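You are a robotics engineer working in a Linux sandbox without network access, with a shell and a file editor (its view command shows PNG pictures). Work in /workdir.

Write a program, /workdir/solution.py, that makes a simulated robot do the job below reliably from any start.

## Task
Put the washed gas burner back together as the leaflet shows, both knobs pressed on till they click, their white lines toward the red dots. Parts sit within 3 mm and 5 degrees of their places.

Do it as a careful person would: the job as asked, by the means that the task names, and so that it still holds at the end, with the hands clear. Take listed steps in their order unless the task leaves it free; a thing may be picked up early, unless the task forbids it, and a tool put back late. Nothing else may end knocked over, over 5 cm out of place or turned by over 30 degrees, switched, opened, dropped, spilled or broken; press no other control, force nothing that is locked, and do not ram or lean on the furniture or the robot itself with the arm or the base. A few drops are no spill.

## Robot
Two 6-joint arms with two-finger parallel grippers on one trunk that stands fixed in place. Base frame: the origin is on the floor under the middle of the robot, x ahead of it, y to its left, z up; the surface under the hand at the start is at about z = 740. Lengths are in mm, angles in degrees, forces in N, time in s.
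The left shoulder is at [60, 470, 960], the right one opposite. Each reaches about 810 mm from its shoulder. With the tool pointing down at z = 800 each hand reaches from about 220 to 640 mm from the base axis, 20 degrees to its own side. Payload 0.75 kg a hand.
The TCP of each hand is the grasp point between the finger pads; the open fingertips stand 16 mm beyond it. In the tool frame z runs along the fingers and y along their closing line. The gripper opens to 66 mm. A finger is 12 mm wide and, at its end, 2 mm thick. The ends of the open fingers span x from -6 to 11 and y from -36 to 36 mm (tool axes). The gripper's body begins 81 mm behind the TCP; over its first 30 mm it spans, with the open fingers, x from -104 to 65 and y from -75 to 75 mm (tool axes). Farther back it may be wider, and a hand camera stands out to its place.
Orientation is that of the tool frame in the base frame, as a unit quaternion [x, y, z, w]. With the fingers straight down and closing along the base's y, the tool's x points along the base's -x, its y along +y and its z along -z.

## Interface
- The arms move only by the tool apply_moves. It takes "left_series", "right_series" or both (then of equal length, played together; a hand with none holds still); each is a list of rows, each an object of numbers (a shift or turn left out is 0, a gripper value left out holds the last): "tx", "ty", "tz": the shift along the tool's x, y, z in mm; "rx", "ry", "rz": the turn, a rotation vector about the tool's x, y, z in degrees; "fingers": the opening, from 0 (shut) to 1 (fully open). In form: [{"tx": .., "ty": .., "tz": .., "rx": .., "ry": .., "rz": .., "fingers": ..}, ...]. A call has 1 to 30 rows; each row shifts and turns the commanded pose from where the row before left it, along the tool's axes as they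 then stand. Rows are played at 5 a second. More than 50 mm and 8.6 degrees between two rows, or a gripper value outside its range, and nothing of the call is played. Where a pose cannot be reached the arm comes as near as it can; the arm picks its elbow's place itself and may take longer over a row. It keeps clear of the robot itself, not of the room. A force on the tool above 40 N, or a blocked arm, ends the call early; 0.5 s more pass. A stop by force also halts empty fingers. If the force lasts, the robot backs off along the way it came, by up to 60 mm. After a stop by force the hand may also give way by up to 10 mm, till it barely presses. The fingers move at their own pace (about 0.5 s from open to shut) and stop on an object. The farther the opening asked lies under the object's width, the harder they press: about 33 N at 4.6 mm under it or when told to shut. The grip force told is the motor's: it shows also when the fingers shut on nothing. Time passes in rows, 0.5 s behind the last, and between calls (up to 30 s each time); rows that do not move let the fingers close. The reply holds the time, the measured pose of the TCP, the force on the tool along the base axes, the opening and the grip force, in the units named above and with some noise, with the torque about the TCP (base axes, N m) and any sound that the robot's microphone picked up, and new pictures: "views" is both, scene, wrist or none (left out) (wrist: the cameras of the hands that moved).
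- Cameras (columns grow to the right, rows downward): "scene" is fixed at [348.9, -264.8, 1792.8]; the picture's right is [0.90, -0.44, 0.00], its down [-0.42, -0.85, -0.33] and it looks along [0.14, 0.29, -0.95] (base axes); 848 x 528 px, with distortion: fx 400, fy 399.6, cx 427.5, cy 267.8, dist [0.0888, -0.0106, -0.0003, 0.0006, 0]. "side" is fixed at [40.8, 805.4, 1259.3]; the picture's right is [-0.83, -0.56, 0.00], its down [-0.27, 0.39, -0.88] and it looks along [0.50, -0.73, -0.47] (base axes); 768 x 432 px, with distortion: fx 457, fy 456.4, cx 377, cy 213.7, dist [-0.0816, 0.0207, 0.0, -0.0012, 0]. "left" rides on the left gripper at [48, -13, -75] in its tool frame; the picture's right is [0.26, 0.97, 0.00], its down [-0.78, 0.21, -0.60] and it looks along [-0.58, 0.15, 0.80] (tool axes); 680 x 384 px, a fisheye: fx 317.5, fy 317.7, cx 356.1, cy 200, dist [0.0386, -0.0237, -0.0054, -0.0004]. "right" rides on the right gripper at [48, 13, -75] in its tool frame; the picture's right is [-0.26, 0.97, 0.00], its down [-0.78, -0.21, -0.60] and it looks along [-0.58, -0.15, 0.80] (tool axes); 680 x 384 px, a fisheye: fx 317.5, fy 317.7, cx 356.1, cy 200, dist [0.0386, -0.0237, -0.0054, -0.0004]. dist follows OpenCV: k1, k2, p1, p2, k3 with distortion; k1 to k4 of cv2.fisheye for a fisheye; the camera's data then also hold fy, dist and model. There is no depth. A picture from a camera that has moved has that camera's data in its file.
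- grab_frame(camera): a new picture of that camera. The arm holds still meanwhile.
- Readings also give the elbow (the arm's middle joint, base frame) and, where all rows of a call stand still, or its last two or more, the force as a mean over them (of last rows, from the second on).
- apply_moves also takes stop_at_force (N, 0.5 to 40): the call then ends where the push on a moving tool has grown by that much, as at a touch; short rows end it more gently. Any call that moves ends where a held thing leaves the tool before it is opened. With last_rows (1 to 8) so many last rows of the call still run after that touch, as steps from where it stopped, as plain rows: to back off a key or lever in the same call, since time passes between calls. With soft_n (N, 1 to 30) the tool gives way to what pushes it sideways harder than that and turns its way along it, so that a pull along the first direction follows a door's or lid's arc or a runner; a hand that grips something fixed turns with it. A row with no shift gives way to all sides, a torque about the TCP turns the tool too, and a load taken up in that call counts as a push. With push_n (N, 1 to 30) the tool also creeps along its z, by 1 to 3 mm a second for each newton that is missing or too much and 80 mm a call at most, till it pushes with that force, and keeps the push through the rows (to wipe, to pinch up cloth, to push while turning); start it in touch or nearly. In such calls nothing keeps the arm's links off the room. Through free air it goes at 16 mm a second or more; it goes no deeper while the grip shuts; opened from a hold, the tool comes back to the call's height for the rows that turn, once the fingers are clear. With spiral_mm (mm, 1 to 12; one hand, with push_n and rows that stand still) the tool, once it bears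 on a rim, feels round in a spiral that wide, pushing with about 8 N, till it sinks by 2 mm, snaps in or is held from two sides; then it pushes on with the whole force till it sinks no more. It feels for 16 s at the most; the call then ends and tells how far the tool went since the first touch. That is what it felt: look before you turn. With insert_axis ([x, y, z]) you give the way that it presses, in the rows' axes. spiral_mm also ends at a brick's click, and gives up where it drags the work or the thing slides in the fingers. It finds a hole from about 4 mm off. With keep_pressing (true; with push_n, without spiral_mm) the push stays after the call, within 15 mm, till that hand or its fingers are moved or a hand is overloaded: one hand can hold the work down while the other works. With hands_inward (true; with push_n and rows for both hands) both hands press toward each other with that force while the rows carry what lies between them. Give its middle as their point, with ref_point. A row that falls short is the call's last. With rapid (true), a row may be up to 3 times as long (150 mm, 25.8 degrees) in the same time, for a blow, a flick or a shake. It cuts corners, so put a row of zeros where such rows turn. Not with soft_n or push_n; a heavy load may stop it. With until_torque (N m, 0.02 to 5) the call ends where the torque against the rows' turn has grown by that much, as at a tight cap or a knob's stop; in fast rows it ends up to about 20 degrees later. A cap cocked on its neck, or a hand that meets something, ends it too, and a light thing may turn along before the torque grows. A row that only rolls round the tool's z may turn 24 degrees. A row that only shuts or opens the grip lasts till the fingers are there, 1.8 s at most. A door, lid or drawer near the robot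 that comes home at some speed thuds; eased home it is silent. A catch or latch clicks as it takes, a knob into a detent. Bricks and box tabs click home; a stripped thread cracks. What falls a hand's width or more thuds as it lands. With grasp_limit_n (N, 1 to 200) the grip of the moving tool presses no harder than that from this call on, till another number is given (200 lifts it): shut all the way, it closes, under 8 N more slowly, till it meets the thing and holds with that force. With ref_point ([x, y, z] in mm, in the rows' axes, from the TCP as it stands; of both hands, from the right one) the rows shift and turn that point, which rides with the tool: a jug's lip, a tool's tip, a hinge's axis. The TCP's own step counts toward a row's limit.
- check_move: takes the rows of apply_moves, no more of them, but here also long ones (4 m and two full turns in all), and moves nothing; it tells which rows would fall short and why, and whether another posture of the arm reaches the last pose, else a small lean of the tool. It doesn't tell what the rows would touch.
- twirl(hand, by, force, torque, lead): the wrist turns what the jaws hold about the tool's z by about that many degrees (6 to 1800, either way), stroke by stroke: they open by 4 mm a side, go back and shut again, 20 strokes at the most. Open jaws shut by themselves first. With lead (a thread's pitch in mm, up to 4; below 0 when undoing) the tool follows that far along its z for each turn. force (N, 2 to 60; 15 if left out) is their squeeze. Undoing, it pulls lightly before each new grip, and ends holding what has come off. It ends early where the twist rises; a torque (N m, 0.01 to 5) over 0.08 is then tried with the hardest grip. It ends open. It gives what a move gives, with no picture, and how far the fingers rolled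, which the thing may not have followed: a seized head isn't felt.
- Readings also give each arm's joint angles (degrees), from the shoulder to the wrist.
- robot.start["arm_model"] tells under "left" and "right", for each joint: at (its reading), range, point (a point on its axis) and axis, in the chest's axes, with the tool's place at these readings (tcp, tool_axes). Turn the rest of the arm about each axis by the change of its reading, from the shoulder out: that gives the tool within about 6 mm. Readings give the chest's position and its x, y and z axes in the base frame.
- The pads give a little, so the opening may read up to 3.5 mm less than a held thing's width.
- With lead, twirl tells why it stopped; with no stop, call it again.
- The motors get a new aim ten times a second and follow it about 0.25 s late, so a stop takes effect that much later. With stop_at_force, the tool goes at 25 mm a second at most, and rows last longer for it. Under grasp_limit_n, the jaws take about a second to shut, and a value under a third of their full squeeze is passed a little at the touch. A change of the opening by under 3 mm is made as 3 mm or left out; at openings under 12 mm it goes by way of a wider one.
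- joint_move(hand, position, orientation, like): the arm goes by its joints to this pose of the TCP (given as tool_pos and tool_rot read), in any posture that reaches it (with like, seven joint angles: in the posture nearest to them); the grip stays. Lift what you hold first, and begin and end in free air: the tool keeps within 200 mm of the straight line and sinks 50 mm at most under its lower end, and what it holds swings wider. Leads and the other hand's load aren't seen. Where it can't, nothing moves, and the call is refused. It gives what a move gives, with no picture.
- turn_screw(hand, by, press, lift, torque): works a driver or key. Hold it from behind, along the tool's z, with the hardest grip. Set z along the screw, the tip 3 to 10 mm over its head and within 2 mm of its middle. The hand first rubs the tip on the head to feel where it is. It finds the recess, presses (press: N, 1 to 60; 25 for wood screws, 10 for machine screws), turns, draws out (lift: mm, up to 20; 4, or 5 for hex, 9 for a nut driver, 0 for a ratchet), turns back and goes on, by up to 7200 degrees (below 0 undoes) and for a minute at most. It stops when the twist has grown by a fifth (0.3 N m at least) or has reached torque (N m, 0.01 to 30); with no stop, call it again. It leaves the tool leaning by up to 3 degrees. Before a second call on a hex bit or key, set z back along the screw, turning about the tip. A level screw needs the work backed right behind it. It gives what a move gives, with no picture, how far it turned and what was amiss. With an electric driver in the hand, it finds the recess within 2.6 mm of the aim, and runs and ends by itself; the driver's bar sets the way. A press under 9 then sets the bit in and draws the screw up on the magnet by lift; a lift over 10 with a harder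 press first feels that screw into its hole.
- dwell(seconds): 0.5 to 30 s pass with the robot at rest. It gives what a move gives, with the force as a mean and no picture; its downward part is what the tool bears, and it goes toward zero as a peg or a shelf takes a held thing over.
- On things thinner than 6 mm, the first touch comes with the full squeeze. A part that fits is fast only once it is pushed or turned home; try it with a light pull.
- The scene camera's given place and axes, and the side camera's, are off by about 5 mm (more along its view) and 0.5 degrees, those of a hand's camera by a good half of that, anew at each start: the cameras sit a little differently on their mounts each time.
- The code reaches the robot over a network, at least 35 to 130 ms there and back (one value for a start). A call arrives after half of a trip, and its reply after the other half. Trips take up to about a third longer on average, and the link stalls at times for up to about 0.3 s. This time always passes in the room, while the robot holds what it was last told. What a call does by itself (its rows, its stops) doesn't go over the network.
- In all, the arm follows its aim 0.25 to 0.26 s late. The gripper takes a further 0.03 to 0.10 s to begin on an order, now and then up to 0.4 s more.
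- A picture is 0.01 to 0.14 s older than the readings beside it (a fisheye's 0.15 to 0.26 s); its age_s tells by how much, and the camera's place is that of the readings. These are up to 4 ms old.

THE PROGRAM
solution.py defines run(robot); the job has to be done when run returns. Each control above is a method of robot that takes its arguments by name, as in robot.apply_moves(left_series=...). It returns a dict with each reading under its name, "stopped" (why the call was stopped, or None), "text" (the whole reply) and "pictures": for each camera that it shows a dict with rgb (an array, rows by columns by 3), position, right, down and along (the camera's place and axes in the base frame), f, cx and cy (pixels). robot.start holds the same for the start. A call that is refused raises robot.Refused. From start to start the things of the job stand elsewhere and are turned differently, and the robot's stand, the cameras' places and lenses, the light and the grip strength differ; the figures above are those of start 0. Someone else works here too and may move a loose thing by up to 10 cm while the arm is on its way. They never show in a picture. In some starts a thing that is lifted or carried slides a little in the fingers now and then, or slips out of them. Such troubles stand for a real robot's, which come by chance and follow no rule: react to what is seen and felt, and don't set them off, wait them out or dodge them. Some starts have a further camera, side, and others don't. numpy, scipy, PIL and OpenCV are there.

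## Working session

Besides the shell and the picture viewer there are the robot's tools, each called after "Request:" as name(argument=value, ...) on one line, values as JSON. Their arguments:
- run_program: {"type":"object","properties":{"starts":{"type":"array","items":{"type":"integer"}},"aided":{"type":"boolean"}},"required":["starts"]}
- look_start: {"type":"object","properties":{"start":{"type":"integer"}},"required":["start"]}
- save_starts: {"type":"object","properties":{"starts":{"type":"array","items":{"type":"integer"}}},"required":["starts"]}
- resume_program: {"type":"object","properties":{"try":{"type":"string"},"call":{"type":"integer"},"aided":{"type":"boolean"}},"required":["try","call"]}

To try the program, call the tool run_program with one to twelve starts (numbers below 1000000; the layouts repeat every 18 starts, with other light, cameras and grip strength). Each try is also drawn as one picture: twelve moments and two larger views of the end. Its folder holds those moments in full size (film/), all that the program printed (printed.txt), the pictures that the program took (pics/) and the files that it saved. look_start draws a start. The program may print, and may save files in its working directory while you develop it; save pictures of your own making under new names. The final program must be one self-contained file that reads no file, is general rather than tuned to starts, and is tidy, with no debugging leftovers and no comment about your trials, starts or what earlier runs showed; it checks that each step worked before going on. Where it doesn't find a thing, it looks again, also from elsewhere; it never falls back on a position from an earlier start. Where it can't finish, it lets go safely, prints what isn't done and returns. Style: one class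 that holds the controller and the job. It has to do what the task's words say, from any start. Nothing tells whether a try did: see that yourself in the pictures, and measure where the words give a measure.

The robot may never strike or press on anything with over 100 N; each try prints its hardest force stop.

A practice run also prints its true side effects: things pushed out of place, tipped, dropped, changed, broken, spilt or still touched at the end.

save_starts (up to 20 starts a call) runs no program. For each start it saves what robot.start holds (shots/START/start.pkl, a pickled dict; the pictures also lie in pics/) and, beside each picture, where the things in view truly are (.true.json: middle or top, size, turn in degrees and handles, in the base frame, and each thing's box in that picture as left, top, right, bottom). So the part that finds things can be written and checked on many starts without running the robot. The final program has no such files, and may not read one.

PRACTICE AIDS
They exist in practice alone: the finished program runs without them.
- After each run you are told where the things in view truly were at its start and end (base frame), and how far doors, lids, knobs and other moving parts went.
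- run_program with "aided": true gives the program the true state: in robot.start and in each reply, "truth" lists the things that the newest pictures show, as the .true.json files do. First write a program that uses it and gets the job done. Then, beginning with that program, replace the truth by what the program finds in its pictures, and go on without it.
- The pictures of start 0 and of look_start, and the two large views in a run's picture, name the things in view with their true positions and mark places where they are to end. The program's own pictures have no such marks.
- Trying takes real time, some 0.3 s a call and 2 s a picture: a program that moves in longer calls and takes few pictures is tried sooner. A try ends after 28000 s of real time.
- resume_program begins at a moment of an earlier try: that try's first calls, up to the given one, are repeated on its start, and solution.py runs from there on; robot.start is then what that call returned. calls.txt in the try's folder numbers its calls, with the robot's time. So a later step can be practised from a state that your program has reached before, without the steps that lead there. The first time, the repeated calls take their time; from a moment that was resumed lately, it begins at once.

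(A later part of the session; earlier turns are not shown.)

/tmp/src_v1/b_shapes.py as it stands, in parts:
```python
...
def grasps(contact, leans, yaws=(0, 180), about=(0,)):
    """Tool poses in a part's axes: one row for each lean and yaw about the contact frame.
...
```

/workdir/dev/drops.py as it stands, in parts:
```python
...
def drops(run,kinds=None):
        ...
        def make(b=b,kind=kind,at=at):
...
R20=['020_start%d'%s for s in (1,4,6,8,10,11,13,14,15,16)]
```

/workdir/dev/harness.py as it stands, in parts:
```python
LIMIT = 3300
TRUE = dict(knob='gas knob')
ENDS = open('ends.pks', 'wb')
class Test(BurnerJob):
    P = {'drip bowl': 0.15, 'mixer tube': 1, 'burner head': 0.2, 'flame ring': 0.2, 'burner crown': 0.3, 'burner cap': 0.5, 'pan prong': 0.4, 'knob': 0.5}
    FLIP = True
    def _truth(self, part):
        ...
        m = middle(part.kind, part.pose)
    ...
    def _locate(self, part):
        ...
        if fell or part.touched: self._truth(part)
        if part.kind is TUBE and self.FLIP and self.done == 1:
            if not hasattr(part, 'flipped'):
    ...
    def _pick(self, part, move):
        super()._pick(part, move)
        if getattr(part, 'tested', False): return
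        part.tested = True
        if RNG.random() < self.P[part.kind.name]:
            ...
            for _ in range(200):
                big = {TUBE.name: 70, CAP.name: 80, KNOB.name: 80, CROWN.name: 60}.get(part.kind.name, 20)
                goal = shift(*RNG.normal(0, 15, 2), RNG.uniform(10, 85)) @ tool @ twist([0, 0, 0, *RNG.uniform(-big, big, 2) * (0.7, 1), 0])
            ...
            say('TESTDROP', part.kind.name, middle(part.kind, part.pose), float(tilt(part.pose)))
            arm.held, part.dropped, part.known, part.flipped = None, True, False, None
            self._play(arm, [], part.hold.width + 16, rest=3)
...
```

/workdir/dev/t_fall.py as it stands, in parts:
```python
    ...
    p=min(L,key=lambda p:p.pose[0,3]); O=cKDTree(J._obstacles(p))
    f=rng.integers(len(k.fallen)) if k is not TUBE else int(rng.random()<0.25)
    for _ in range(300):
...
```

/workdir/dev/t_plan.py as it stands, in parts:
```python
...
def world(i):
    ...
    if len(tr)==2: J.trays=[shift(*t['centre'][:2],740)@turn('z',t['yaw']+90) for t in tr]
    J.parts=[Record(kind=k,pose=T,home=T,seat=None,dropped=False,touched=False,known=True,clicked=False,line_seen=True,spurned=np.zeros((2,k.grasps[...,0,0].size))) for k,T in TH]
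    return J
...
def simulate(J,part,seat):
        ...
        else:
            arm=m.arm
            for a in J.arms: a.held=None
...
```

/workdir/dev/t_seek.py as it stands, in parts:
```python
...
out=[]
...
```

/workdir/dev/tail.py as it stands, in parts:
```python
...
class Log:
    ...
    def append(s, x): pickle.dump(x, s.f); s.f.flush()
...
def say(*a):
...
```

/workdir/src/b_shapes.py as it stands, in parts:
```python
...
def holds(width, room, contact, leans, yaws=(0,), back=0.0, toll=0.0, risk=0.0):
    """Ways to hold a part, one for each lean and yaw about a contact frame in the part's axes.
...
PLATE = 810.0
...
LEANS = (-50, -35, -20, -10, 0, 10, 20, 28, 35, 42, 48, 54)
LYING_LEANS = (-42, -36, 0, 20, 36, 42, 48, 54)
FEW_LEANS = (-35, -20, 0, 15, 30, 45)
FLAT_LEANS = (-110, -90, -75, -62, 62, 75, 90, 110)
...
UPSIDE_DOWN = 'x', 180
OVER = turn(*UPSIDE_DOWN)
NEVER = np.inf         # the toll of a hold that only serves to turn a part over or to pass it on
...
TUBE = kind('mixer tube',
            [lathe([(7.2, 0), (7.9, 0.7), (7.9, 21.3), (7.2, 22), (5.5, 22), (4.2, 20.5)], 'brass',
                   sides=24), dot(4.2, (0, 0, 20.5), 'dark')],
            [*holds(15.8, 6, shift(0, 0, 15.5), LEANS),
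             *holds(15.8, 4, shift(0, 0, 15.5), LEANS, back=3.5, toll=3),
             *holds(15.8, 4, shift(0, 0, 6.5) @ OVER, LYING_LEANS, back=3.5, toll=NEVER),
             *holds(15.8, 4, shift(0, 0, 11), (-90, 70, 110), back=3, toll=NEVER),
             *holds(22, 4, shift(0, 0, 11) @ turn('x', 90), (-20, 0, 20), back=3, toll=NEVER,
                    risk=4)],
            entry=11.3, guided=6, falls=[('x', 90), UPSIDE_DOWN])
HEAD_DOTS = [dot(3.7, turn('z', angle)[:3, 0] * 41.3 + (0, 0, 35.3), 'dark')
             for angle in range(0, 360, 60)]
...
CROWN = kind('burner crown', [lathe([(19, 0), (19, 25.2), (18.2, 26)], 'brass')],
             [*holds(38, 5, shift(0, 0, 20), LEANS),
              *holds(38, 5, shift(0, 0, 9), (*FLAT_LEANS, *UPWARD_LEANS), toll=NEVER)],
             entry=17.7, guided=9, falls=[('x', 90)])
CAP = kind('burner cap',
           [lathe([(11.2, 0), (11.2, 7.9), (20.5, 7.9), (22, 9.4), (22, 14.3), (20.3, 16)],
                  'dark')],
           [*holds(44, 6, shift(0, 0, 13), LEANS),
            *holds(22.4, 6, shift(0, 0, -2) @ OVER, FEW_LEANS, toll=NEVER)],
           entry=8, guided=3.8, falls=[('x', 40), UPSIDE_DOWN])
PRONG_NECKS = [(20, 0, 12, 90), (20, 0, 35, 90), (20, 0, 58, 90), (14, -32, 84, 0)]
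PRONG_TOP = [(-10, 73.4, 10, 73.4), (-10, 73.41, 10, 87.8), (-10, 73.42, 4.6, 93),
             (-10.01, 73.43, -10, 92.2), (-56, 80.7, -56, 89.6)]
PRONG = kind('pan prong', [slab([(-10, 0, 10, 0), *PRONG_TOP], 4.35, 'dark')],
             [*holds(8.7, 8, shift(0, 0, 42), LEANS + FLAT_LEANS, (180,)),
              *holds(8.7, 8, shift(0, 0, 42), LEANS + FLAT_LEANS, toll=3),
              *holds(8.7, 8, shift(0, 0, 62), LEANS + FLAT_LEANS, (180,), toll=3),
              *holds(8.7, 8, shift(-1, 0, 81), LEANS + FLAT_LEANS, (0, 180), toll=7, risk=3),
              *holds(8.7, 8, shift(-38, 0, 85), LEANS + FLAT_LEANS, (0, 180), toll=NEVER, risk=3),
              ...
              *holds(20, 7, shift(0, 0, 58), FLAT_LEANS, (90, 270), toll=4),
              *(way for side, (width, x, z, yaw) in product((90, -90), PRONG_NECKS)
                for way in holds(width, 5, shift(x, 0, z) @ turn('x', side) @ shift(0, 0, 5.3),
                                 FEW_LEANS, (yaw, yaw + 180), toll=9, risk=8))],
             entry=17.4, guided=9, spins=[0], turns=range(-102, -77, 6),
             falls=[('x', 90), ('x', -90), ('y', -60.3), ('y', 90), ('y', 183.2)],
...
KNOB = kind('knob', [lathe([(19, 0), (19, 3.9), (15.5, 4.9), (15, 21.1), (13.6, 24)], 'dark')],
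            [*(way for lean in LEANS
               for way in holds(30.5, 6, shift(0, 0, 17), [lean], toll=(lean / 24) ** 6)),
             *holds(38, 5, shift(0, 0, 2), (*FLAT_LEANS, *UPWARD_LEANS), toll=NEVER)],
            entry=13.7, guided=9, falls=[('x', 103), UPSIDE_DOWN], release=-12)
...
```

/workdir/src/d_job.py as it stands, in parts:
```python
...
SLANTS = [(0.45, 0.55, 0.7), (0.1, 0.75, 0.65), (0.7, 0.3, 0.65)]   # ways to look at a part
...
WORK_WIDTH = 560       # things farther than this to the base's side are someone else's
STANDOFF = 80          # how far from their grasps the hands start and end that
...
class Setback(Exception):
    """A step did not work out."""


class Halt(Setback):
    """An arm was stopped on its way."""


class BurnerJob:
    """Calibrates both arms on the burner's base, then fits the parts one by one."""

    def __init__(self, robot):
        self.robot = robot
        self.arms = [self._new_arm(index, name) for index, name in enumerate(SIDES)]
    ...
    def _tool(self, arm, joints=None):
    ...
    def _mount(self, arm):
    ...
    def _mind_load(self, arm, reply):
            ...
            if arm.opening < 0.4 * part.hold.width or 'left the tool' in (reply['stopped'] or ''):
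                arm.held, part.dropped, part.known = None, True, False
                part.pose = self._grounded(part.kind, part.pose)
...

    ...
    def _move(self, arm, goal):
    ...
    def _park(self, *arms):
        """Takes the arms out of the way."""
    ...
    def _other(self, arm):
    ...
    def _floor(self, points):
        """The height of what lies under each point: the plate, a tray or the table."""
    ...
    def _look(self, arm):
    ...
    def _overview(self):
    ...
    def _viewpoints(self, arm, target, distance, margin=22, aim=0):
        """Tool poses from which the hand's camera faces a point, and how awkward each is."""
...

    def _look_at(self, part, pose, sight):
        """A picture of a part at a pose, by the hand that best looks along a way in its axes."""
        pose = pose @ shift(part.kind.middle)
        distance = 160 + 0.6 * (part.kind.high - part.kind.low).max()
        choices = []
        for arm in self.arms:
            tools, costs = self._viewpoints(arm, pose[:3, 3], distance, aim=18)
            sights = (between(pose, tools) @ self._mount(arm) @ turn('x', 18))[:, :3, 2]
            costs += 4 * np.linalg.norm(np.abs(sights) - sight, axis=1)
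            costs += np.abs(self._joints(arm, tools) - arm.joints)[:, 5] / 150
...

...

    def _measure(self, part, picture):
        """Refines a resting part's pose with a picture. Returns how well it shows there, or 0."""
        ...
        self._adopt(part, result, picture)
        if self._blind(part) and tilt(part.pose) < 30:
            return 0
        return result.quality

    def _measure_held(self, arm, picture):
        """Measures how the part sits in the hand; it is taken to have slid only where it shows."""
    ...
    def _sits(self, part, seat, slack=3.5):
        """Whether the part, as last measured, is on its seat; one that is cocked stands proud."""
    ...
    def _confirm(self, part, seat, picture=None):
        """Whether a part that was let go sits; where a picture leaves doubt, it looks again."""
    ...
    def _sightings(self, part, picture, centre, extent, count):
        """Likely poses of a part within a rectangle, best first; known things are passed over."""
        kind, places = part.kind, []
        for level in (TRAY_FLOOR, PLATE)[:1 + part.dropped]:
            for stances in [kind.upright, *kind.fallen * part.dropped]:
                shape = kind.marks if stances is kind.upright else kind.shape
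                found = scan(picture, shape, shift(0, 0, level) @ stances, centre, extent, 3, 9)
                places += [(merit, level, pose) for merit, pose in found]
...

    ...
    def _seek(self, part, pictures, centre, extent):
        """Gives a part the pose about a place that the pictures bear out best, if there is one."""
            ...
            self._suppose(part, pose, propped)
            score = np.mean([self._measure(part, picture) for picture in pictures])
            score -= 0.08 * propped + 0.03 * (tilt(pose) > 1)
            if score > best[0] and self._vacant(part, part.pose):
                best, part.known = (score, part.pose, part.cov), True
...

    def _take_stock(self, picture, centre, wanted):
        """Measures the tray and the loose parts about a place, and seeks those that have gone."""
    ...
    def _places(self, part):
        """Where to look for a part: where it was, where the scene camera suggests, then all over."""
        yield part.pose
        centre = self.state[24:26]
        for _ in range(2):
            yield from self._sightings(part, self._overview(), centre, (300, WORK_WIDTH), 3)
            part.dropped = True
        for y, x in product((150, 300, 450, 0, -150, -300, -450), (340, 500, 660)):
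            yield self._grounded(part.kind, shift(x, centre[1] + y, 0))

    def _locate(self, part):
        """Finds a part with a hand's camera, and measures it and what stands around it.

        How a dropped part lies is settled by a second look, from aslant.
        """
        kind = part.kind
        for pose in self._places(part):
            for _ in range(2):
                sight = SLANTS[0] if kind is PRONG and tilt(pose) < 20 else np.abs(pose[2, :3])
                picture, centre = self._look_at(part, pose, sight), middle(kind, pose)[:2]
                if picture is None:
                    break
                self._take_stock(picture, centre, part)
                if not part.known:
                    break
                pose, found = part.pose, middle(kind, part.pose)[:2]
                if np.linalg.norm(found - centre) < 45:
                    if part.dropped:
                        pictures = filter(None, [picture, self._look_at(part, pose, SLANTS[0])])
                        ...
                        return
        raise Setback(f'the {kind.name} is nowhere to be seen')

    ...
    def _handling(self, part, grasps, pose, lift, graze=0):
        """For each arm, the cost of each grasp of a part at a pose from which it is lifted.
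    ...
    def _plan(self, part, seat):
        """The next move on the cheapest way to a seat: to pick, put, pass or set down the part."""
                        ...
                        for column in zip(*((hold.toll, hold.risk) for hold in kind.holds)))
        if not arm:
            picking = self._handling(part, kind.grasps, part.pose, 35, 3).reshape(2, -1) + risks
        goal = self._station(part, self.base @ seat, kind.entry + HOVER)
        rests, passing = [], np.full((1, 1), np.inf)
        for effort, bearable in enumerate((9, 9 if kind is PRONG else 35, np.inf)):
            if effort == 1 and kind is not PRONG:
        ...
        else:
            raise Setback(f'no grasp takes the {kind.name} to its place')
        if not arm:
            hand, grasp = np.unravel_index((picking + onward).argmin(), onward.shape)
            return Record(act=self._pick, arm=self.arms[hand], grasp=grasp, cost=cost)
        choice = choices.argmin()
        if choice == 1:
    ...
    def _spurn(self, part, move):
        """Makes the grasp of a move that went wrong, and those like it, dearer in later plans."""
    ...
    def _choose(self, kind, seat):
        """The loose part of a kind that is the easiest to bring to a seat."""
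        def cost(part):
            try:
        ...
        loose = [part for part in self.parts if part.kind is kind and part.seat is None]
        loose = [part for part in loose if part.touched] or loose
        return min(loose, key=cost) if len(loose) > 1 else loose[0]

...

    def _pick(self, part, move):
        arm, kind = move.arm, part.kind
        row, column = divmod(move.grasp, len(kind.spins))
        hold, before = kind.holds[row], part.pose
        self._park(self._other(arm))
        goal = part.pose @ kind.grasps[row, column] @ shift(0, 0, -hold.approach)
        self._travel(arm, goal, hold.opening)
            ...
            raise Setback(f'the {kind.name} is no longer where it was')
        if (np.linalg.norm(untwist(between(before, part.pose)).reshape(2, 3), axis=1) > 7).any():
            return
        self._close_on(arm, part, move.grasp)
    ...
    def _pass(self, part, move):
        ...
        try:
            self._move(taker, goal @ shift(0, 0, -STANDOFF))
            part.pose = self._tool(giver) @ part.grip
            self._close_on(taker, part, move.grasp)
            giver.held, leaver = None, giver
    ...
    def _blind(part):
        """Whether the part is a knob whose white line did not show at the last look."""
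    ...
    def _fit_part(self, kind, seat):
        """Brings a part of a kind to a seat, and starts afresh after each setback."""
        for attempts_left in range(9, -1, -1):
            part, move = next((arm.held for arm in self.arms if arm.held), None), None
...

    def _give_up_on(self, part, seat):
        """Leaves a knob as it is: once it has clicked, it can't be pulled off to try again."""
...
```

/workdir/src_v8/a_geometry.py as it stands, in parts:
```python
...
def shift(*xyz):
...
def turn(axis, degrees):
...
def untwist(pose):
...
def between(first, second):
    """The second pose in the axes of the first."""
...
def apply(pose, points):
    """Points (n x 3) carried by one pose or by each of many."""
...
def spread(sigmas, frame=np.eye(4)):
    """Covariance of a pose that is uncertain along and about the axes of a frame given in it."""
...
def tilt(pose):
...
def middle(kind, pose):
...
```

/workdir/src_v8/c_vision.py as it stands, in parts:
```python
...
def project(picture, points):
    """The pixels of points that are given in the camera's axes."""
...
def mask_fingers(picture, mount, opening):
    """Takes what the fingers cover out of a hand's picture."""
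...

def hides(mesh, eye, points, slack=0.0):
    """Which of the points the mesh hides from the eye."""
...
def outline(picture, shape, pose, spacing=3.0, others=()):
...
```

View /workdir/v/f.png

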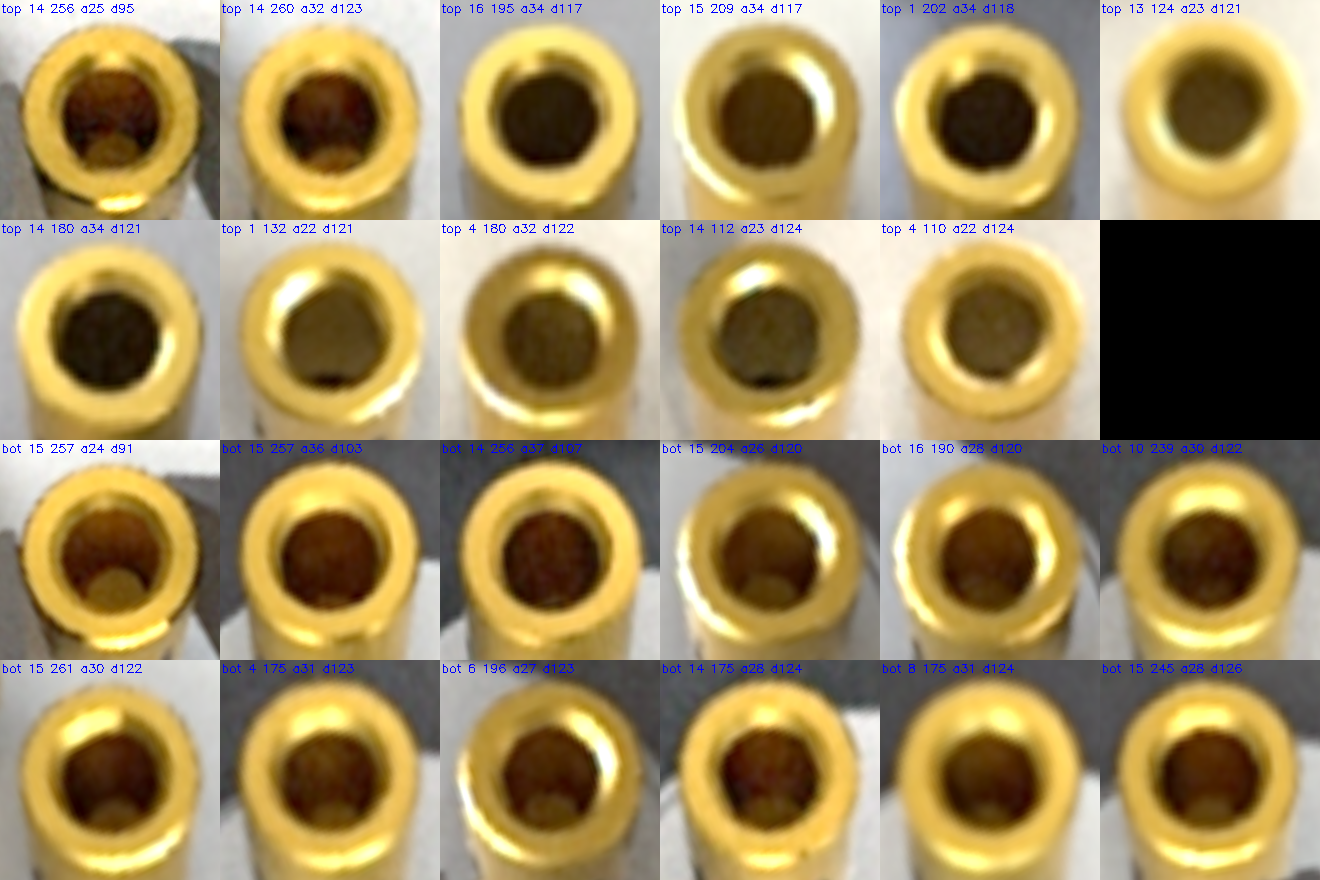

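```bash
cd /workdir
python - <<'E'
p='src/b_shapes.py'; s=open(p).read()
def rep(a,b,cnt=1):
    global s
    assert s.count(a)==cnt,(a,s.count(a))
    s=s.replace(a,b)
rep('''             *holds(15.8, 4, shift(0, 0, 6.5) @ OVER, LYING_LEANS, back=3.5, toll=NEVER),
''','')
rep("LYING_LEANS = (-42, -36, 0, 20, 36, 42, 48, 54)\n","")
rep("falls=[('x', 90), UPSIDE_DOWN])\n","falls=[('x', 90)])\nOTHER_END = shift(0, 0, 22) @ OVER   # both ends of a tube are alike\n")
rep("PRONG_NECKS = [(20, 0, 12, 90), (20, 0, 35, 90), (20, 0, 58, 90), (14, -32, 84, 0)]\n","")
rep('''              *(way for side, (width, x, z, yaw) in product((90, -90), PRONG_NECKS)
                for way in holds(width, 5, shift(x, 0, z) @ turn('x', side) @ shift(0, 0, 5.3),
                                 FEW_LEANS, (yaw, yaw + 180), toll=9, risk=8))],
''','''              *(way for side, z in product((90, -90), (8, 20, 33, 46, 59))
                for way in holds(20, 4.5, shift(0, 0, z) @ turn('x', side) @ shift(0, 0, 5.3),
                                 FEW_LEANS, (90, 270), toll=9, risk=10 - z / 20))],
''')
open(p,'w').write(s)

p='src/c_vision.py'; s=open(p).read()
rep('''def hides(mesh''','''def without(picture, points):
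    """A copy of a picture with that taken out which these closely set points cover."""
    local, free = apply(np.linalg.inv(picture.pose), points), picture.free.copy()
    local = local[local[:, 2] > 20]
    radii = 3.5 * picture.focal[0] / np.linalg.norm(local, axis=1) + 1.5
    for (u, v), radius in zip(project(picture, local), radii):
        cv2.circle(free, (round(u), round(v)), int(radius), 0, -1)
    return Record(**{**vars(picture), 'free': free})


def hides(mesh''')
open(p,'w').write(s)

p='src/d_job.py'; s=open(p).read()
rep('''    """A step did not work out."""
''','''    """A step did not work out."""
    weight = 1
''')
rep('''    """An arm was stopped on its way."""

''','''    """An arm was stopped on its way."""


class DeadEnd(Setback):
    """Trying once more is not likely to help."""
    weight = 4

''')
rep("raise Setback(f'the {kind.name} is nowhere to be seen')","raise DeadEnd(f'the {kind.name} is nowhere to be seen')")
rep("raise Setback(f'no grasp takes the {kind.name} to its place')","raise DeadEnd(f'no grasp takes the {kind.name} to its place')")
rep('''    def _look_at(self, part, pose, sight):
        """A picture of a part at a pose, by the hand that best looks along a way in its axes."""
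        pose = pose @ shift(part.kind.middle)
        distance = 160 + 0.6 * (part.kind.high - part.kind.low).max()
        choices = []
        for arm in self.arms:
            tools, costs = self._viewpoints(arm, pose[:3, 3], distance, aim=18)
            sights = (between(pose, tools) @ self._mount(arm) @ turn('x', 18))[:, :3, 2]
''','''    def _look_at(self, part, pose, sight, wide=False):
        """A picture of a part at a pose, by the hand that best looks along a way in its axes."""
        pose, aim = pose @ shift(part.kind.middle), 12 if wide else 18
        distance = 290 if wide else 160 + 0.6 * (part.kind.high - part.kind.low).max()
        choices = []
        for arm in self.arms:
            tools, costs = self._viewpoints(arm, pose[:3, 3], distance, aim=aim)
            sights = (between(pose, tools) @ self._mount(arm) @ turn('x', aim))[:, :3, 2]
''')
rep('''        if self._blind(part) and tilt(part.pose) < 30:
            return 0
        return result.quality
''','''        if self._blind(part) and tilt(part.pose) < 30:
            return 0
        share = result.count / len(outline(picture, part.kind.shape, part.pose).points)
        return result.quality * min(0.4 + 0.7 * share, 1)
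''')
rep('''        kind, places = part.kind, []
        for level in''','''        kind, places = part.kind, []
        for other in self.parts:
            if other.known and other is not part:
                picture = without(picture, apply(other.pose, other.kind.points))
        for level in''')
rep('''            score = np.mean([self._measure(part, picture) for picture in pictures])
            score -= 0.08 * propped + 0.03 * (tilt(pose) > 1)
''','''            scores, spots = zip(*((self._measure(part, picture), middle(part.kind, part.pose))
                                  for picture in pictures))
            discord = max(np.linalg.norm(spots[-1] - spots[0]) - 2.5, 0)
            score = np.mean(scores) - 0.015 * discord - 0.08 * propped - 0.03 * (tilt(pose) > 1)
''')
rep('''        How a dropped part lies is settled by a second look, from aslant.
        """
        kind = part.kind
        for pose in self._places(part):
            for _ in range(2):
                sight = SLANTS[0] if kind is PRONG and tilt(pose) < 20 else np.abs(pose[2, :3])
                picture, centre = self._look_at(part, pose, sight), middle(kind, pose)[:2]
                if picture is None:
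                    break
                self._take_stock(picture, centre, part)
                if not part.known:
                    break
                pose, found = part.pose, middle(kind, part.pose)[:2]
                if np.linalg.norm(found - centre) < 45:
''','''        How a dropped part lies is settled by two close looks, from above and from aslant.
        """
        kind = part.kind
        for pose in self._places(part):
            for attempt in range(3):
                wide, centre = part.dropped and not attempt, middle(kind, pose)[:2]
                standing = kind is PRONG and tilt(pose) < 20 and not part.dropped
                picture = self._look_at(part, pose, SLANTS[0] if standing else np.abs(pose[2, :3]),
                                        wide)
                if picture is None:
                    break
                self._take_stock(picture, centre, part)
                if not part.known:
                    break
                pose, found = part.pose, middle(kind, part.pose)[:2]
                if np.linalg.norm(found - centre) < 45 and not wide:
''')
rep('''        if not arm:
            picking = self._handling(part, kind.grasps, part.pose, 35, 3).reshape(2, -1) + risks
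''','''        if not arm:
            poses = [part.pose, part.pose @ OTHER_END][:1 + (kind is TUBE and tilt(part.pose) > 45)]
            picking = [self._handling(part, kind.grasps, pose, 35, 3).reshape(2, -1) + risks
                       for pose in poses]
''')
rep('''            hand, grasp = np.unravel_index((picking + onward).argmin(), onward.shape)
            return Record(act=self._pick, arm=self.arms[hand], grasp=grasp, cost=cost)
''','''            end, hand, grasp = np.unravel_index((picking + onward).argmin(), np.shape(picking))
            return Record(act=self._pick, arm=self.arms[hand], grasp=grasp, pose=poses[end],
                          cost=cost)
''')
rep('''        hold, before = kind.holds[row], part.pose
        self._park(self._other(arm))
''','''        hold, part.pose = kind.holds[row], move.pose
        self._park(self._other(arm))
''')
rep('''        if (np.linalg.norm(untwist(between(before, part.pose)).reshape(2, 3), axis=1) > 7).any():
''','''        if (np.linalg.norm(untwist(between(move.pose, part.pose)).reshape(2, 3), axis=1) > 7).any():
''')
rep('''        """The loose part of a kind that is the easiest to bring to a seat."""
''','''        """The loose part of a kind that is left on the plate, or else the easiest to fit."""
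''')
rep('''        loose = [part for part in loose if part.touched] or loose
''','''        for part in loose:
            if part.dropped:
                self._locate(part)
        loose = [part for part in loose if self._floor(part.pose[None, :3, 3]) > PLATE - 10] or loose
''')
rep('''            self._move(taker, goal @ shift(0, 0, -STANDOFF))
            part.pose = self._tool(giver) @ part.grip
''','''            self._move(taker, goal @ shift(0, 0, -max(kind.holds[row].approach, 45)))
            picture = self._look(taker)
            mask_fingers(picture, between(self._tool(giver), picture.pose), giver.opening)
            part.pose = self._tool(giver) @ part.grip
            part.cov = spread([3, 3, 3, 2, 2, 2], shift(kind.middle))
            self._measure(part, picture)
''')
a=s.index("        for attempts_left in range(9, -1, -1):"); b=s.index("    def _give_up_on")
s=s[:a]+'''        patience = 12
        while True:
            part, move = next((arm.held for arm in self.arms if arm.held), None), None
            try:
                if part is None:
                    part = self._choose(kind, seat)
                    self._locate(part)
                    if part.touched and self._sits(part, seat, kind.guided):
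                        self._confirm(part, seat)
                for moves in count():
                    if part.clicked and part.seat is None:
                        self._give_up_on(part, seat)
                    if part.seat is not None:
                        return
                    if moves == 12:
                        raise Setback(f'the {kind.name} keeps shifting in the hand')
                    move = self._plan(part, seat)
                    say('MOVE', kind.name, move.act.__name__, move.arm.name, move.cost, move.grasp, tilt(kind.grasps.reshape(-1, 4, 4)[move.grasp] @ turn('x', 180)), 'q', move.arm.joints)  #D
                    move.act(part, move)
            except Setback as setback:
                say('SETBACK', setback)  #D
                patience -= setback.weight
                if patience <= 0:
                    raise
                if move is not None:
                    self._spurn(part, move)

'''+s[b:]
s=s.replace("for moves in count():","for moves_left in range(12, -1, -1):").replace("if moves == 12:","if not moves_left:")
open(p,'w').write(s)
E
cd dev; sed -i 's/line_seen=True,spurned/line_seen=True,inspected=True,spurned/' t_plan.py; sed -i 's/            arm=m.arm$/            arm=m.arm\n            if act=="_pick": part.pose=m.pose/' t_plan.py
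sed -i 's/f=rng.integers(len(k.fallen)) if k is not TUBE else int(rng.random()<0.25)/f=rng.integers(len(k.fallen)) if k is not PRONG else rng.choice(5,p=[.35,.35,.1,.1,.1])/' t_fall.py
export OMP_NUM_THREADS=1 OPENBLAS_NUM_THREADS=1; (python t_fall.py PRONG:45 1 > /tmp/fp.txt 2>&1 &); python t_plan.py 2>&1; cat /tmp/fp.txt
```

```text
0 21s bo(4.9)L28 tu(3.7)L28 tu(7.2)L28 he(1.9)L35 ri(6.9)R42 cr(5.8)R48 ca(6.4)R48 pr(6.1)R50e40 pr(1.3)R28f42 pr(17.3)R35f81^>L75e40^ pr(15.2)R38e40^>L120f10>R50e40 kn(1.4)L10 kn(2.5)L0
1 9s bo(4.9)L28 tu(3.1)L10 tu(6.6)L10 he(1.2)L10 ri(5.6)R42 cr(5.4)R48 ca(6.7)R48 pr(4.8)R44e40 pr(0.9)R20f42 pr(15.9)R10f81>L75e40^ pr(14.0)R28f62>L120f10>R50e40 kn(0.9)L0 kn(1.3)L0
2 9s bo(7.0)L28 tu(8.3)L48 tu(12.9)L42 he(4.5)L48 ri(3.1)R28 cr(3.7)R35 ca(4.3)R28 pr(5.3)R38e40^ pr(0.5)R10f42 pr(24.0)R45e59^>L56e33^ pr(15.4)R38e40^>L120f10>R44e40 kn(7.1)L28 kn(5.1)L10
3 9s bo(5.0)L28 tu(4.0)L28 tu(3.7)L28 he(1.8)L35 ri(3.7)R20 cr(3.7)R28 ca(7.5)R35 pr(5.4)R38e40^ pr(0.4)R10f42 pr(20.0)R0f85>L75f62>R150f10>L44e40 pr(12.1)R10f62>L120f10>R38e40^ kn(3.3)L10 kn(1.1)L0
4 9s bo(4.9)L28 tu(2.8)L10 tu(3.2)L10 he(1.1)L10 ri(5.7)R48 cr(6.0)R48 ca(9.7)R54 pr(6.0)R50e40 pr(1.3)R28f42 pr(20.3)R28f62>L75f85^>R150f10^>L10f42^ pr(15.8)R38e40^>L120f10>R56e40 kn(0.9)L0 kn(0.9)L0
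5 8s bo(5.0)L28 tu(3.9)L28 tu(3.7)L28 he(2.0)L35 ri(3.8)R35 cr(3.8)R35 ca(6.5)R28 pr(5.0)R38e40^ pr(0.4)R10f42 pr(20.5)R20f62>L90f85>R150f10>L44e40 pr(13.2)R28f62>L120f10>R44e40 kn(2.7)L20 kn(0.9)L0
6 8s bo(5.0)L28 tu(4.6)L35 tu(5.4)L28 he(2.5)L42 ri(3.1)R20 cr(3.5)R20 ca(3.8)R20 pr(6.0)R38e40^ pr(0.1)R0f42 pr(15.0)R35f81 pr(12.1)R10f62>L120f10>R38e40^ kn(3.4)L20 kn(1.1)L0
7 9s bo(5.0)L28 tu(2.8)L10 tu(2.7)L10 he(1.1)L10 ri(5.0)R42 cr(7.0)R48 ca(6.1)R48 pr(5.8)R50e40 pr(1.2)R20f42 pr(19.2)R20f62>L90f85^>R150f10^>L10f42^ pr(14.2)R35f81^>L75e40^ kn(0.9)L0 kn(0.9)L0
8 8s bo(4.9)L28 tu(3.2)L20 tu(4.0)L35 he(1.7)L35 ri(4.2)R35 cr(4.3)R35 ca(4.6)R42 pr(6.1)R44e40 pr(0.6)R10f42 pr(16.7)R20f85^>L62e40^ pr(12.6)R20f62>L120f10>R50e40 kn(1.1)L0 kn(0.9)L0
9 9s bo(4.9)L28 tu(4.4)L35 tu(7.4)L28 he(2.1)L35 ri(2.5)R0 cr(2.9)R10 ca(3.2)R10 pr(3.5)R20f42^ pr(0.1)R0f42 pr(11.9)R35f81 pr(3.4)R10f42^ kn(4.1)L20 kn(1.1)L0
10 8s bo(4.9)L28 tu(4.2)L28 tu(4.5)L35 he(1.9)L35 ri(2.9)R20 cr(3.7)R10 ca(3.8)R20 pr(6.6)R38e40^ pr(0.1)R0f42 pr(14.3)R35f81 pr(12.1)R10f62>L120f10>R38e40^ kn(2.7)L20 kn(0.9)L0
11 6s bo(5.0)L28 tu(4.4)L35 tu(4.0)L28 he(2.6)L35 ri(7.7)R54 cr(7.7)R54 ca(8.2)R54 pr(7.8)R56e40 pr(1.5)R35f42 pr(18.4)R35f81^>L75e40^ pr(16.5)R38e40^>L120f10>R56e40 kn(3.0)L10 kn(2.7)L0
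12 9s bo(4.9)L28 tu(3.0)L10 tu(3.1)L20 he(1.1)L10 ri(4.4)L35 cr(5.4)R48 ca(5.5)R48 pr(5.0)R44e40 pr(1.0)R20f42 pr(16.2)R10f81^>L75e40^ pr(14.4)R28f62>L120f10>R56e40 kn(0.9)L0 kn(1.4)L10
13 9s bo(4.9)L28 tu(4.5)L35 tu(4.5)L20 he(1.9)L35 ri(2.9)R20 cr(3.5)R20 ca(3.9)R20 pr(6.1)R38e40^ pr(0.1)R0f42 pr(15.4)R35f81 pr(12.3)R10f62>L120f10>R38e40^ kn(4.0)L20 kn(1.1)L0
14 10s bo(5.0)L28 tu(2.8)L0 tu(5.4)L10 he(0.4)L0 ri(4.4)L35 cr(5.5)R48 ca(5.7)R48 pr(4.8)R44e40 pr(1.1)R20f42 pr(17.7)R20f62>L180f10>R90f85^>L20f42 pr(14.1)R35f81>L75e40^ kn(0.9)L0 kn(0.9)L0
15 10s bo(4.9)L28 tu(2.9)L20 tu(2.9)L10 he(1.2)L10 ri(4.0)R35 cr(4.1)R35 ca(8.3)R35 pr(5.4)R44e40 pr(0.4)R10f42 pr(19.9)R0f85>L90f62>R150f10^>L10f42^ pr(12.3)R20f62>L120f10>R44e40 kn(1.2)L0 kn(1.2)L0
16 10s bo(4.9)L28 tu(2.9)L10 tu(5.9)L10 he(1.2)L10 ri(4.4)R35 cr(4.2)R35 ca(5.0)R28 pr(5.4)R38e40^ pr(0.4)R10f42 pr(11.3)R42f85>L42f42 pr(12.3)R20f62>L120f10>R44e40 kn(1.1)L0 kn(1.2)L0
17 9s bo(4.9)L28 tu(4.5)L35 tu(4.3)L35 he(2.1)L35 ri(3.0)R20 cr(3.5)R28 ca(9.0)R10 pr(5.7)R38e40^ pr(0.1)R0f42 pr(20.1)R0f85>L75f62>R150f10>L44e40 pr(13.1)R10f62>L120f10>R38e40^ kn(3.6)L20 kn(1.1)L0
8 PRONG 9 tilt 177 at [ 591. -214.] axis 104 gap 5 (9.5)R150/8/10>L38/20/40 15s
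2 PRONG 8 tilt 90 at [ 593. -370.] axis -169 gap 23 (17.2)R75/20/59>L120/8/10>R10/8/42 1s
8 PRONG 8 tilt 177 at [ 392. -370.] axis 15 gap 6 (8.7)R180/8/10>L38/20/40 1s
16 PRONG 8 tilt 90 at [ 485. -160.] axis -142 gap 13 (20.1)R75/20/46>L120/8/10>R10/8/42 1s
12 PRONG 10 tilt 90 at [ 575. -190.] axis -125 gap 5 (7.7)R90/8/85>L20/8/42 1s
2 PRONG 8 tilt 90 at [ 599. -340.] axis 123 gap 5 (13.2)R90/8/85>L180/8/10>R20/8/42 1s
17 PRONG 9 tilt 90 at [ 562. -265.] axis 91 gap 7 (28.8)R90/20/59>L35/8/85>R120/8/10>L44/20/40 0s
0 PRONG 7 tilt 90 at [ 543. -198.] axis -139 gap 12 (20.3)R75/20/59>L120/8/10>R50/20/40 0s
17 PRONG 10 tilt 90 at [ 512. -391.] axis -107 gap 6 (17.4)R110/20/8>L10/8/42 1s
14 PRONG 7 tilt 90 at [ 465. -198.] axis -108 gap 27 (19.5)R90/20/59>L120/8/10>R44/20/40 0s
17 PRONG 10 tilt 177 at [ 496. -343.] axis -25 gap 20 (6.0)R180/8/10>L20/8/42 1s
12 PRONG 9 tilt 90 at [ 493. -198.] axis -159 gap 6 (18.4)R75/20/8>L10/8/42 1s
16 PRONG 10 tilt 177 at [ 590. -242.] axis -121 gap 4 (7.0)R180/8/10>L20/8/42 1s
14 PRONG 7 tilt 90 at [ 459. -231.] axis -109 gap 18 (19.9)R75/20/59>L120/8/10>R44/20/40 0s
1 PRONG 8 tilt 60 at [ 473. -104.] axis -0 gap 34 (4.3)R62/8/42 0s
6 PRONG 8 tilt 90 at [ 442. -372.] axis -138 gap 31 (16.8)R90/20/59>L120/8/10>R0/8/42 1s
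8 PRONG 7 tilt 90 at [ 496. -233.] axis 20 gap 4 (26.8)R105/20/8>L35/8/81 0s
3 PRONG 8 tilt 90 at [ 503. -205.] axis -2 gap 11 (18.4)R90/20/59>L120/8/10>R10/8/42 1s
3 PRONG 8 tilt 90 at [ 455. -200.] axis 167 gap 8 (20.9)R90/20/46>L120/8/10>R10/8/42 1s
7 PRONG 10 tilt 90 at [562. -62.] axis 39 gap 4 FAIL 0s
5 PRONG 10 tilt 90 at [ 581. -289.] axis 168 gap 20 (7.5)R90/8/85>L20/8/42 1s
7 PRONG 8 tilt 90 at [ 472. -135.] axis 155 gap 12 (17.6)R90/20/59>L120/8/10>R20/8/42 1s
8 PRONG 8 tilt 90 at [ 482. -244.] axis -85 gap 9 (17.0)R90/20/59>L120/8/10>R20/8/42 1s
8 PRONG 8 tilt 90 at [ 498. -240.] axis 18 gap 6 (18.5)R105/20/59>L180/8/10>R20/8/42 1s
0 PRONG 9 tilt 90 at [ 687. -140.] axis 150 gap 4 FAIL 0s
2 PRONG 10 tilt 90 at [ 706. -383.] axis -89 gap 4 FAIL 0s
14 PRONG 7 tilt 60 at [ 514. -212.] axis 167 gap 6 (12.5)R54/8/61>L150/8/10>R44/20/40 0s
7 PRONG 8 tilt 60 at [ 558. -139.] axis -82 gap 13 FAIL 0s
8 PRONG 9 tilt 90 at [ 546. -171.] axis 92 gap 8 (15.4)R110/8/85>L62/20/40 0s
12 PRONG 9 tilt 90 at [ 617. -269.] axis 57 gap 4 (34.6)R90/20/20>L20/8/62 1s
10 PRONG 10 tilt 90 at [ 583. -245.] axis 66 gap 4 (29.3)R90/20/8>L20/8/42 1s
3 PRONG 8 tilt 90 at [ 381. -275.] axis -60 gap 68 (16.9)R90/20/59>L120/8/10>R10/8/42 1s
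16 PRONG 8 tilt 60 at [ 494. -175.] axis -164 gap 26 (1.4)R35/8/42 1s
4 PRONG 10 tilt 90 at [ 513. -151.] axis 76 gap 18 (14.9)R90/20/8>L20/8/42 1s
14 PRONG 9 tilt 90 at [ 565. -175.] axis 123 gap 5 (13.7)R75/8/85>L20/8/42 1s
4 PRONG 7 tilt 90 at [ 529. -140.] axis -152 gap 13 (20.3)R75/20/59>L120/8/10>R44/20/40 0s
17 PRONG 10 tilt 60 at [ 484. -330.] axis 165 gap 21 (13.1)R48/8/62>L120/8/10>R38/20/40 1s
12 PRONG 10 tilt 90 at [ 457. -206.] axis -147 gap 18 (14.8)R90/20/8>L20/8/42 1s
1 PRONG 7 tilt 90 at [ 445. -236.] axis 152 gap 12 (19.4)R90/20/59>L150/8/10>R44/20/40 0s
10 PRONG 9 tilt 90 at [ 616. -421.] axis -75 gap 4 (50.3)R90/20/59>L120/8/10>R35/8/81 0s
0 PRONG 7 tilt 90 at [ 554. -274.] axis 144 gap 5 (82.8)R45/20/20>L54/8/85>R56/20/40 0s
15 PRONG 7 tilt 90 at [ 474. -105.] axis 135 gap 4 (78.8)R90/20/8>L35/8/81 0s
12 PRONG 10 tilt 90 at [ 537. -108.] axis 115 gap 5 (10.8)R110/8/85>L28/8/42 1s
15 PRONG 10 tilt 90 at [ 483. -235.] axis 1 gap 4 (15.1)R90/20/8>L20/8/42 1s
1 PRONG 8 tilt 60 at [ 413. -169.] axis 146 gap 44 (1.0)R35/8/42 0s
```

```bash
cd /workdir; cat > dev/t_seek.py <<'E'
from drops import *
import sys
for run in R20[int(sys.argv[1])::2]:
    for d in drops(run):
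        calls=[k for k in d.calls if 'scene' not in d.L[k][2]['pictures']]
        if len(calls)>8: calls=calls[:3]+calls[3::max(1,len(calls)//5)]
        if d.kind not in (PRONG,): calls=calls[:2]
        out=[]; t=d.true; kind=d.kind
        def verdict(part):
            m=middle(kind,part.pose); tl=float(tilt(part.pose))
            ok=bool(t) and np.linalg.norm(m-t['centre'])<14 and (min(abs(tl-t['tilt']),abs(180-tl-t['tilt']) if kind is TUBE else 99)<14)
            return ('OK' if ok else 'FALSE')+'%.2f'%S[0] if part.known else '--'
        S=[0]; lib.say=lambda *a: S.__setitem__(0,a[3]) if a[0]=='sought' else None
        P=[]
        for k in calls:
            J,part=d.make(); pic=picture(J,d.L,k); P.append(pic)
            ray=(pic.pose@turn('x',18))[:3,2]; centre=(pic.pose[:3,3]+ray*(760-pic.pose[2,3])/ray[2])[:2]
            J._seek(part,[pic],centre,130); out.append(verdict(part))
        if len(d.calls)==2 and t:
            J,part=d.make(); J._seek(part,P,np.array(t['centre'][:2]),24); out.append('both:'+verdict(part))
        for k in [k for k in d.calls if 'scene' in d.L[k][2]['pictures']][:1]:
            J,part=d.make(); poses=J._sightings(part,picture(J,d.L,k),J.state[24:26],(300,WORK_WIDTH),3)
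            out.append('scene:%s'%[round(np.linalg.norm(middle(kind,p)-t['centre'])) for p in poses])
        print(run[9:],d.n,kind.name,t and t['tilt'],*out,flush=True)
E
cd dev; export OMP_NUM_THREADS=1 OPENBLAS_NUM_THREADS=1; (python t_seek.py 0 > /tmp/seek0.txt 2>&1 &) ; timeout 560 python t_seek.py 1 > /tmp/seek1.txt 2>&1; sleep 5; cat /tmp/seek0.txt /tmp/seek1.txt
```

```text
1 233 mixer tube 180 -- FALSE0.84 scene:[377, 375, 374]
1 603 pan prong 90 OK0.87 OK0.95 both:OK0.88
1 988 knob 101 -- FALSE1.00 scene:[42, 40, 43]
1 1106 knob 103 OK0.87 OK0.81 both:OK0.84
6 215 mixer tube 90 OK0.97 OK0.82 both:OK0.90
6 412 burner cap 0 OK1.00 OK0.96 both:OK0.99
6 808 knob 0 OK1.00 OK0.91 both:OK0.89
6 874 knob 0 OK0.90 OK0.84 both:OK0.83
10 93 drip bowl 0 OK1.00 OK1.00 both:OK1.00
10 257 mixer tube 90 OK0.92 OK0.97 both:OK0.95
10 483 burner crown 0 OK0.99 OK0.94 both:OK0.97
10 864 knob 180 FALSE0.95 OK0.97
13 216 mixer tube 90 OK0.73 OK0.88
13 460 burner cap 0 OK1.00 OK0.96 both:OK0.98
13 533 pan prong 90 OK0.89 OK0.77 OK0.84 OK0.84 OK0.81 OK0.83 OK0.84 OK0.81 scene:[3, 162, 160]
13 657 pan prong 102 -- -- -- -- -- -- OK0.83 OK0.79 scene:[82, 11, 96]
13 925 knob 0 -- OK0.94 scene:[5, 7, 6]
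4 192 mixer tube 90 -- -- scene:[655, 658, 805]
8 193 mixer tube 90 OK0.79 OK0.85
8 318 burner crown 0 OK1.00 OK1.00 both:OK1.00
8 404 burner cap 0 OK1.00 OK0.95 both:OK0.97
8 541 pan prong 106 -- -- -- OK0.79 OK0.82 scene:[17, 911, 924]
8 702 pan prong 4 OK0.92 -- OK0.90 OK0.92 scene:[10, 823, 835]
8 1003 knob 180 OK0.97 OK0.97
8 1126 knob 103 -- FALSE0.80 scene:[1860, 1927, 1841]
11 512 burner cap 0 OK0.91 OK0.96 both:OK0.92
11 804 pan prong 61 OK0.86 -- -- -- -- OK0.91 -- -- scene:[7, 23, 43]
14 193 mixer tube 90 OK0.89 OK0.95 both:OK0.95
14 786 pan prong 90 -- OK0.84 OK0.92 scene:[8, 396, 373]
14 891 knob 103 -- -- scene:[4, 7, 6]
16 209 mixer tube 90 -- OK0.93 scene:[8, 7, 7]
```

```bash
cd /workdir; tail -4 /tmp/seek1.txt /tmp/seek0.txt | grep -v "^$"; python - <<'E'
p='src/d_job.py'; s=open(p).read()
def rep(a,b,cnt=1):
    global s
    assert s.count(a)==cnt,(a,s.count(a))
    s=s.replace(a,b)
rep('''        yield part.pose
        centre = self.state[24:26]
        for _ in range(2):
            yield from self._sightings(part, self._overview(), centre, (300, WORK_WIDTH), 3)
            part.dropped = True
''','''        yield part.pose
        centre = self.state[24:26]
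        for _ in range(1 if part.dropped else 2):
            poses = self._sightings(part, self._overview(), centre, (330, WORK_WIDTH), 20)
            for _ in range(4):
                if poses:
                    yield poses[0]
                    poses = [pose for pose in poses if np.hypot(*(pose - poses[0])[:2, 3]) > 60]
            part.dropped = True
''')
open(p,'w').write(s)
p='dev/harness.py'; s=open(p).read()
rep("ENDS = open('ends.pks', 'wb')\n","")
a=s.index("    def _measure(self"); b=s.index("    def _locate(self")
s=s[:a]+s[b:]
a=s.index("        if part.kind is TUBE and self.FLIP"); b=s.index("    def _pick(self")
s=s[:a]+s[b:]
rep("P = {'drip bowl': 0.15, 'mixer tube': 1, 'burner head': 0.2, 'flame ring': 0.2, 'burner crown': 0.3, 'burner cap': 0.5, 'pan prong': 0.4, 'knob': 0.5}","P = {'drip bowl': 0.05, 'mixer tube': 0.3, 'burner head': 0.15, 'flame ring': 0.15, 'burner crown': 0.1, 'burner cap': 0.1, 'pan prong': 0.45, 'knob': 0.25}")
rep("big = {TUBE.name: 70, CAP.name: 80, KNOB.name: 80, CROWN.name: 60}.get(part.kind.name, 20)","big = {TUBE.name: 35, CAP.name: 60, KNOB.name: 50, CROWN.name: 50}.get(part.kind.name, 12)")
rep("        if getattr(part, 'tested', False): return\n","        if getattr(part, 'tested', False) or not move.arm.held: return\n")
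rep("arm.held, part.dropped, part.known, part.flipped = None, True, False, None","arm.held, part.dropped, part.known = None, True, False")
rep("LIMIT = 3300","LIMIT = 2800")
open(p,'w').write(s)
E
cat dev/harness.py | sed -n 1,20p; python dev/build.py dev dev/harness.py; rm -rf src_v9; cp -r src src_v9
```

```text
LIMIT = 2800
TRUE = dict(knob='gas knob')
class Test(BurnerJob):
    P = {'drip bowl': 0.05, 'mixer tube': 0.3, 'burner head': 0.15, 'flame ring': 0.15, 'burner crown': 0.1, 'burner cap': 0.1, 'pan prong': 0.45, 'knob': 0.25}
    FLIP = True
    def _truth(self, part):
        T = [t for t in (PROXY.truth or []) if t['name'] == TRUE.get(part.kind.name, part.kind.name)]
        m = middle(part.kind, part.pose)
        if T:
            t = min(T, key=lambda t: np.linalg.norm(np.array(t['centre']) - m))
            say('TRUTH', t['centre'], 'tilt', t['tilt'], 'yaw', t['yaw'], 'est', m, float(tilt(part.pose)), part.pose[:3, 2])
    def _locate(self, part):
        fell = part.dropped
        super()._locate(part)
        if fell or part.touched: self._truth(part)
    def _pick(self, part, move):
        super()._pick(part, move)
        if getattr(part, 'tested', False) or not move.arm.held: return
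        part.tested = True
        if RNG.random() < self.P[part.kind.name]:
dev 1922 linestail: option used in invalid context -- 4
```

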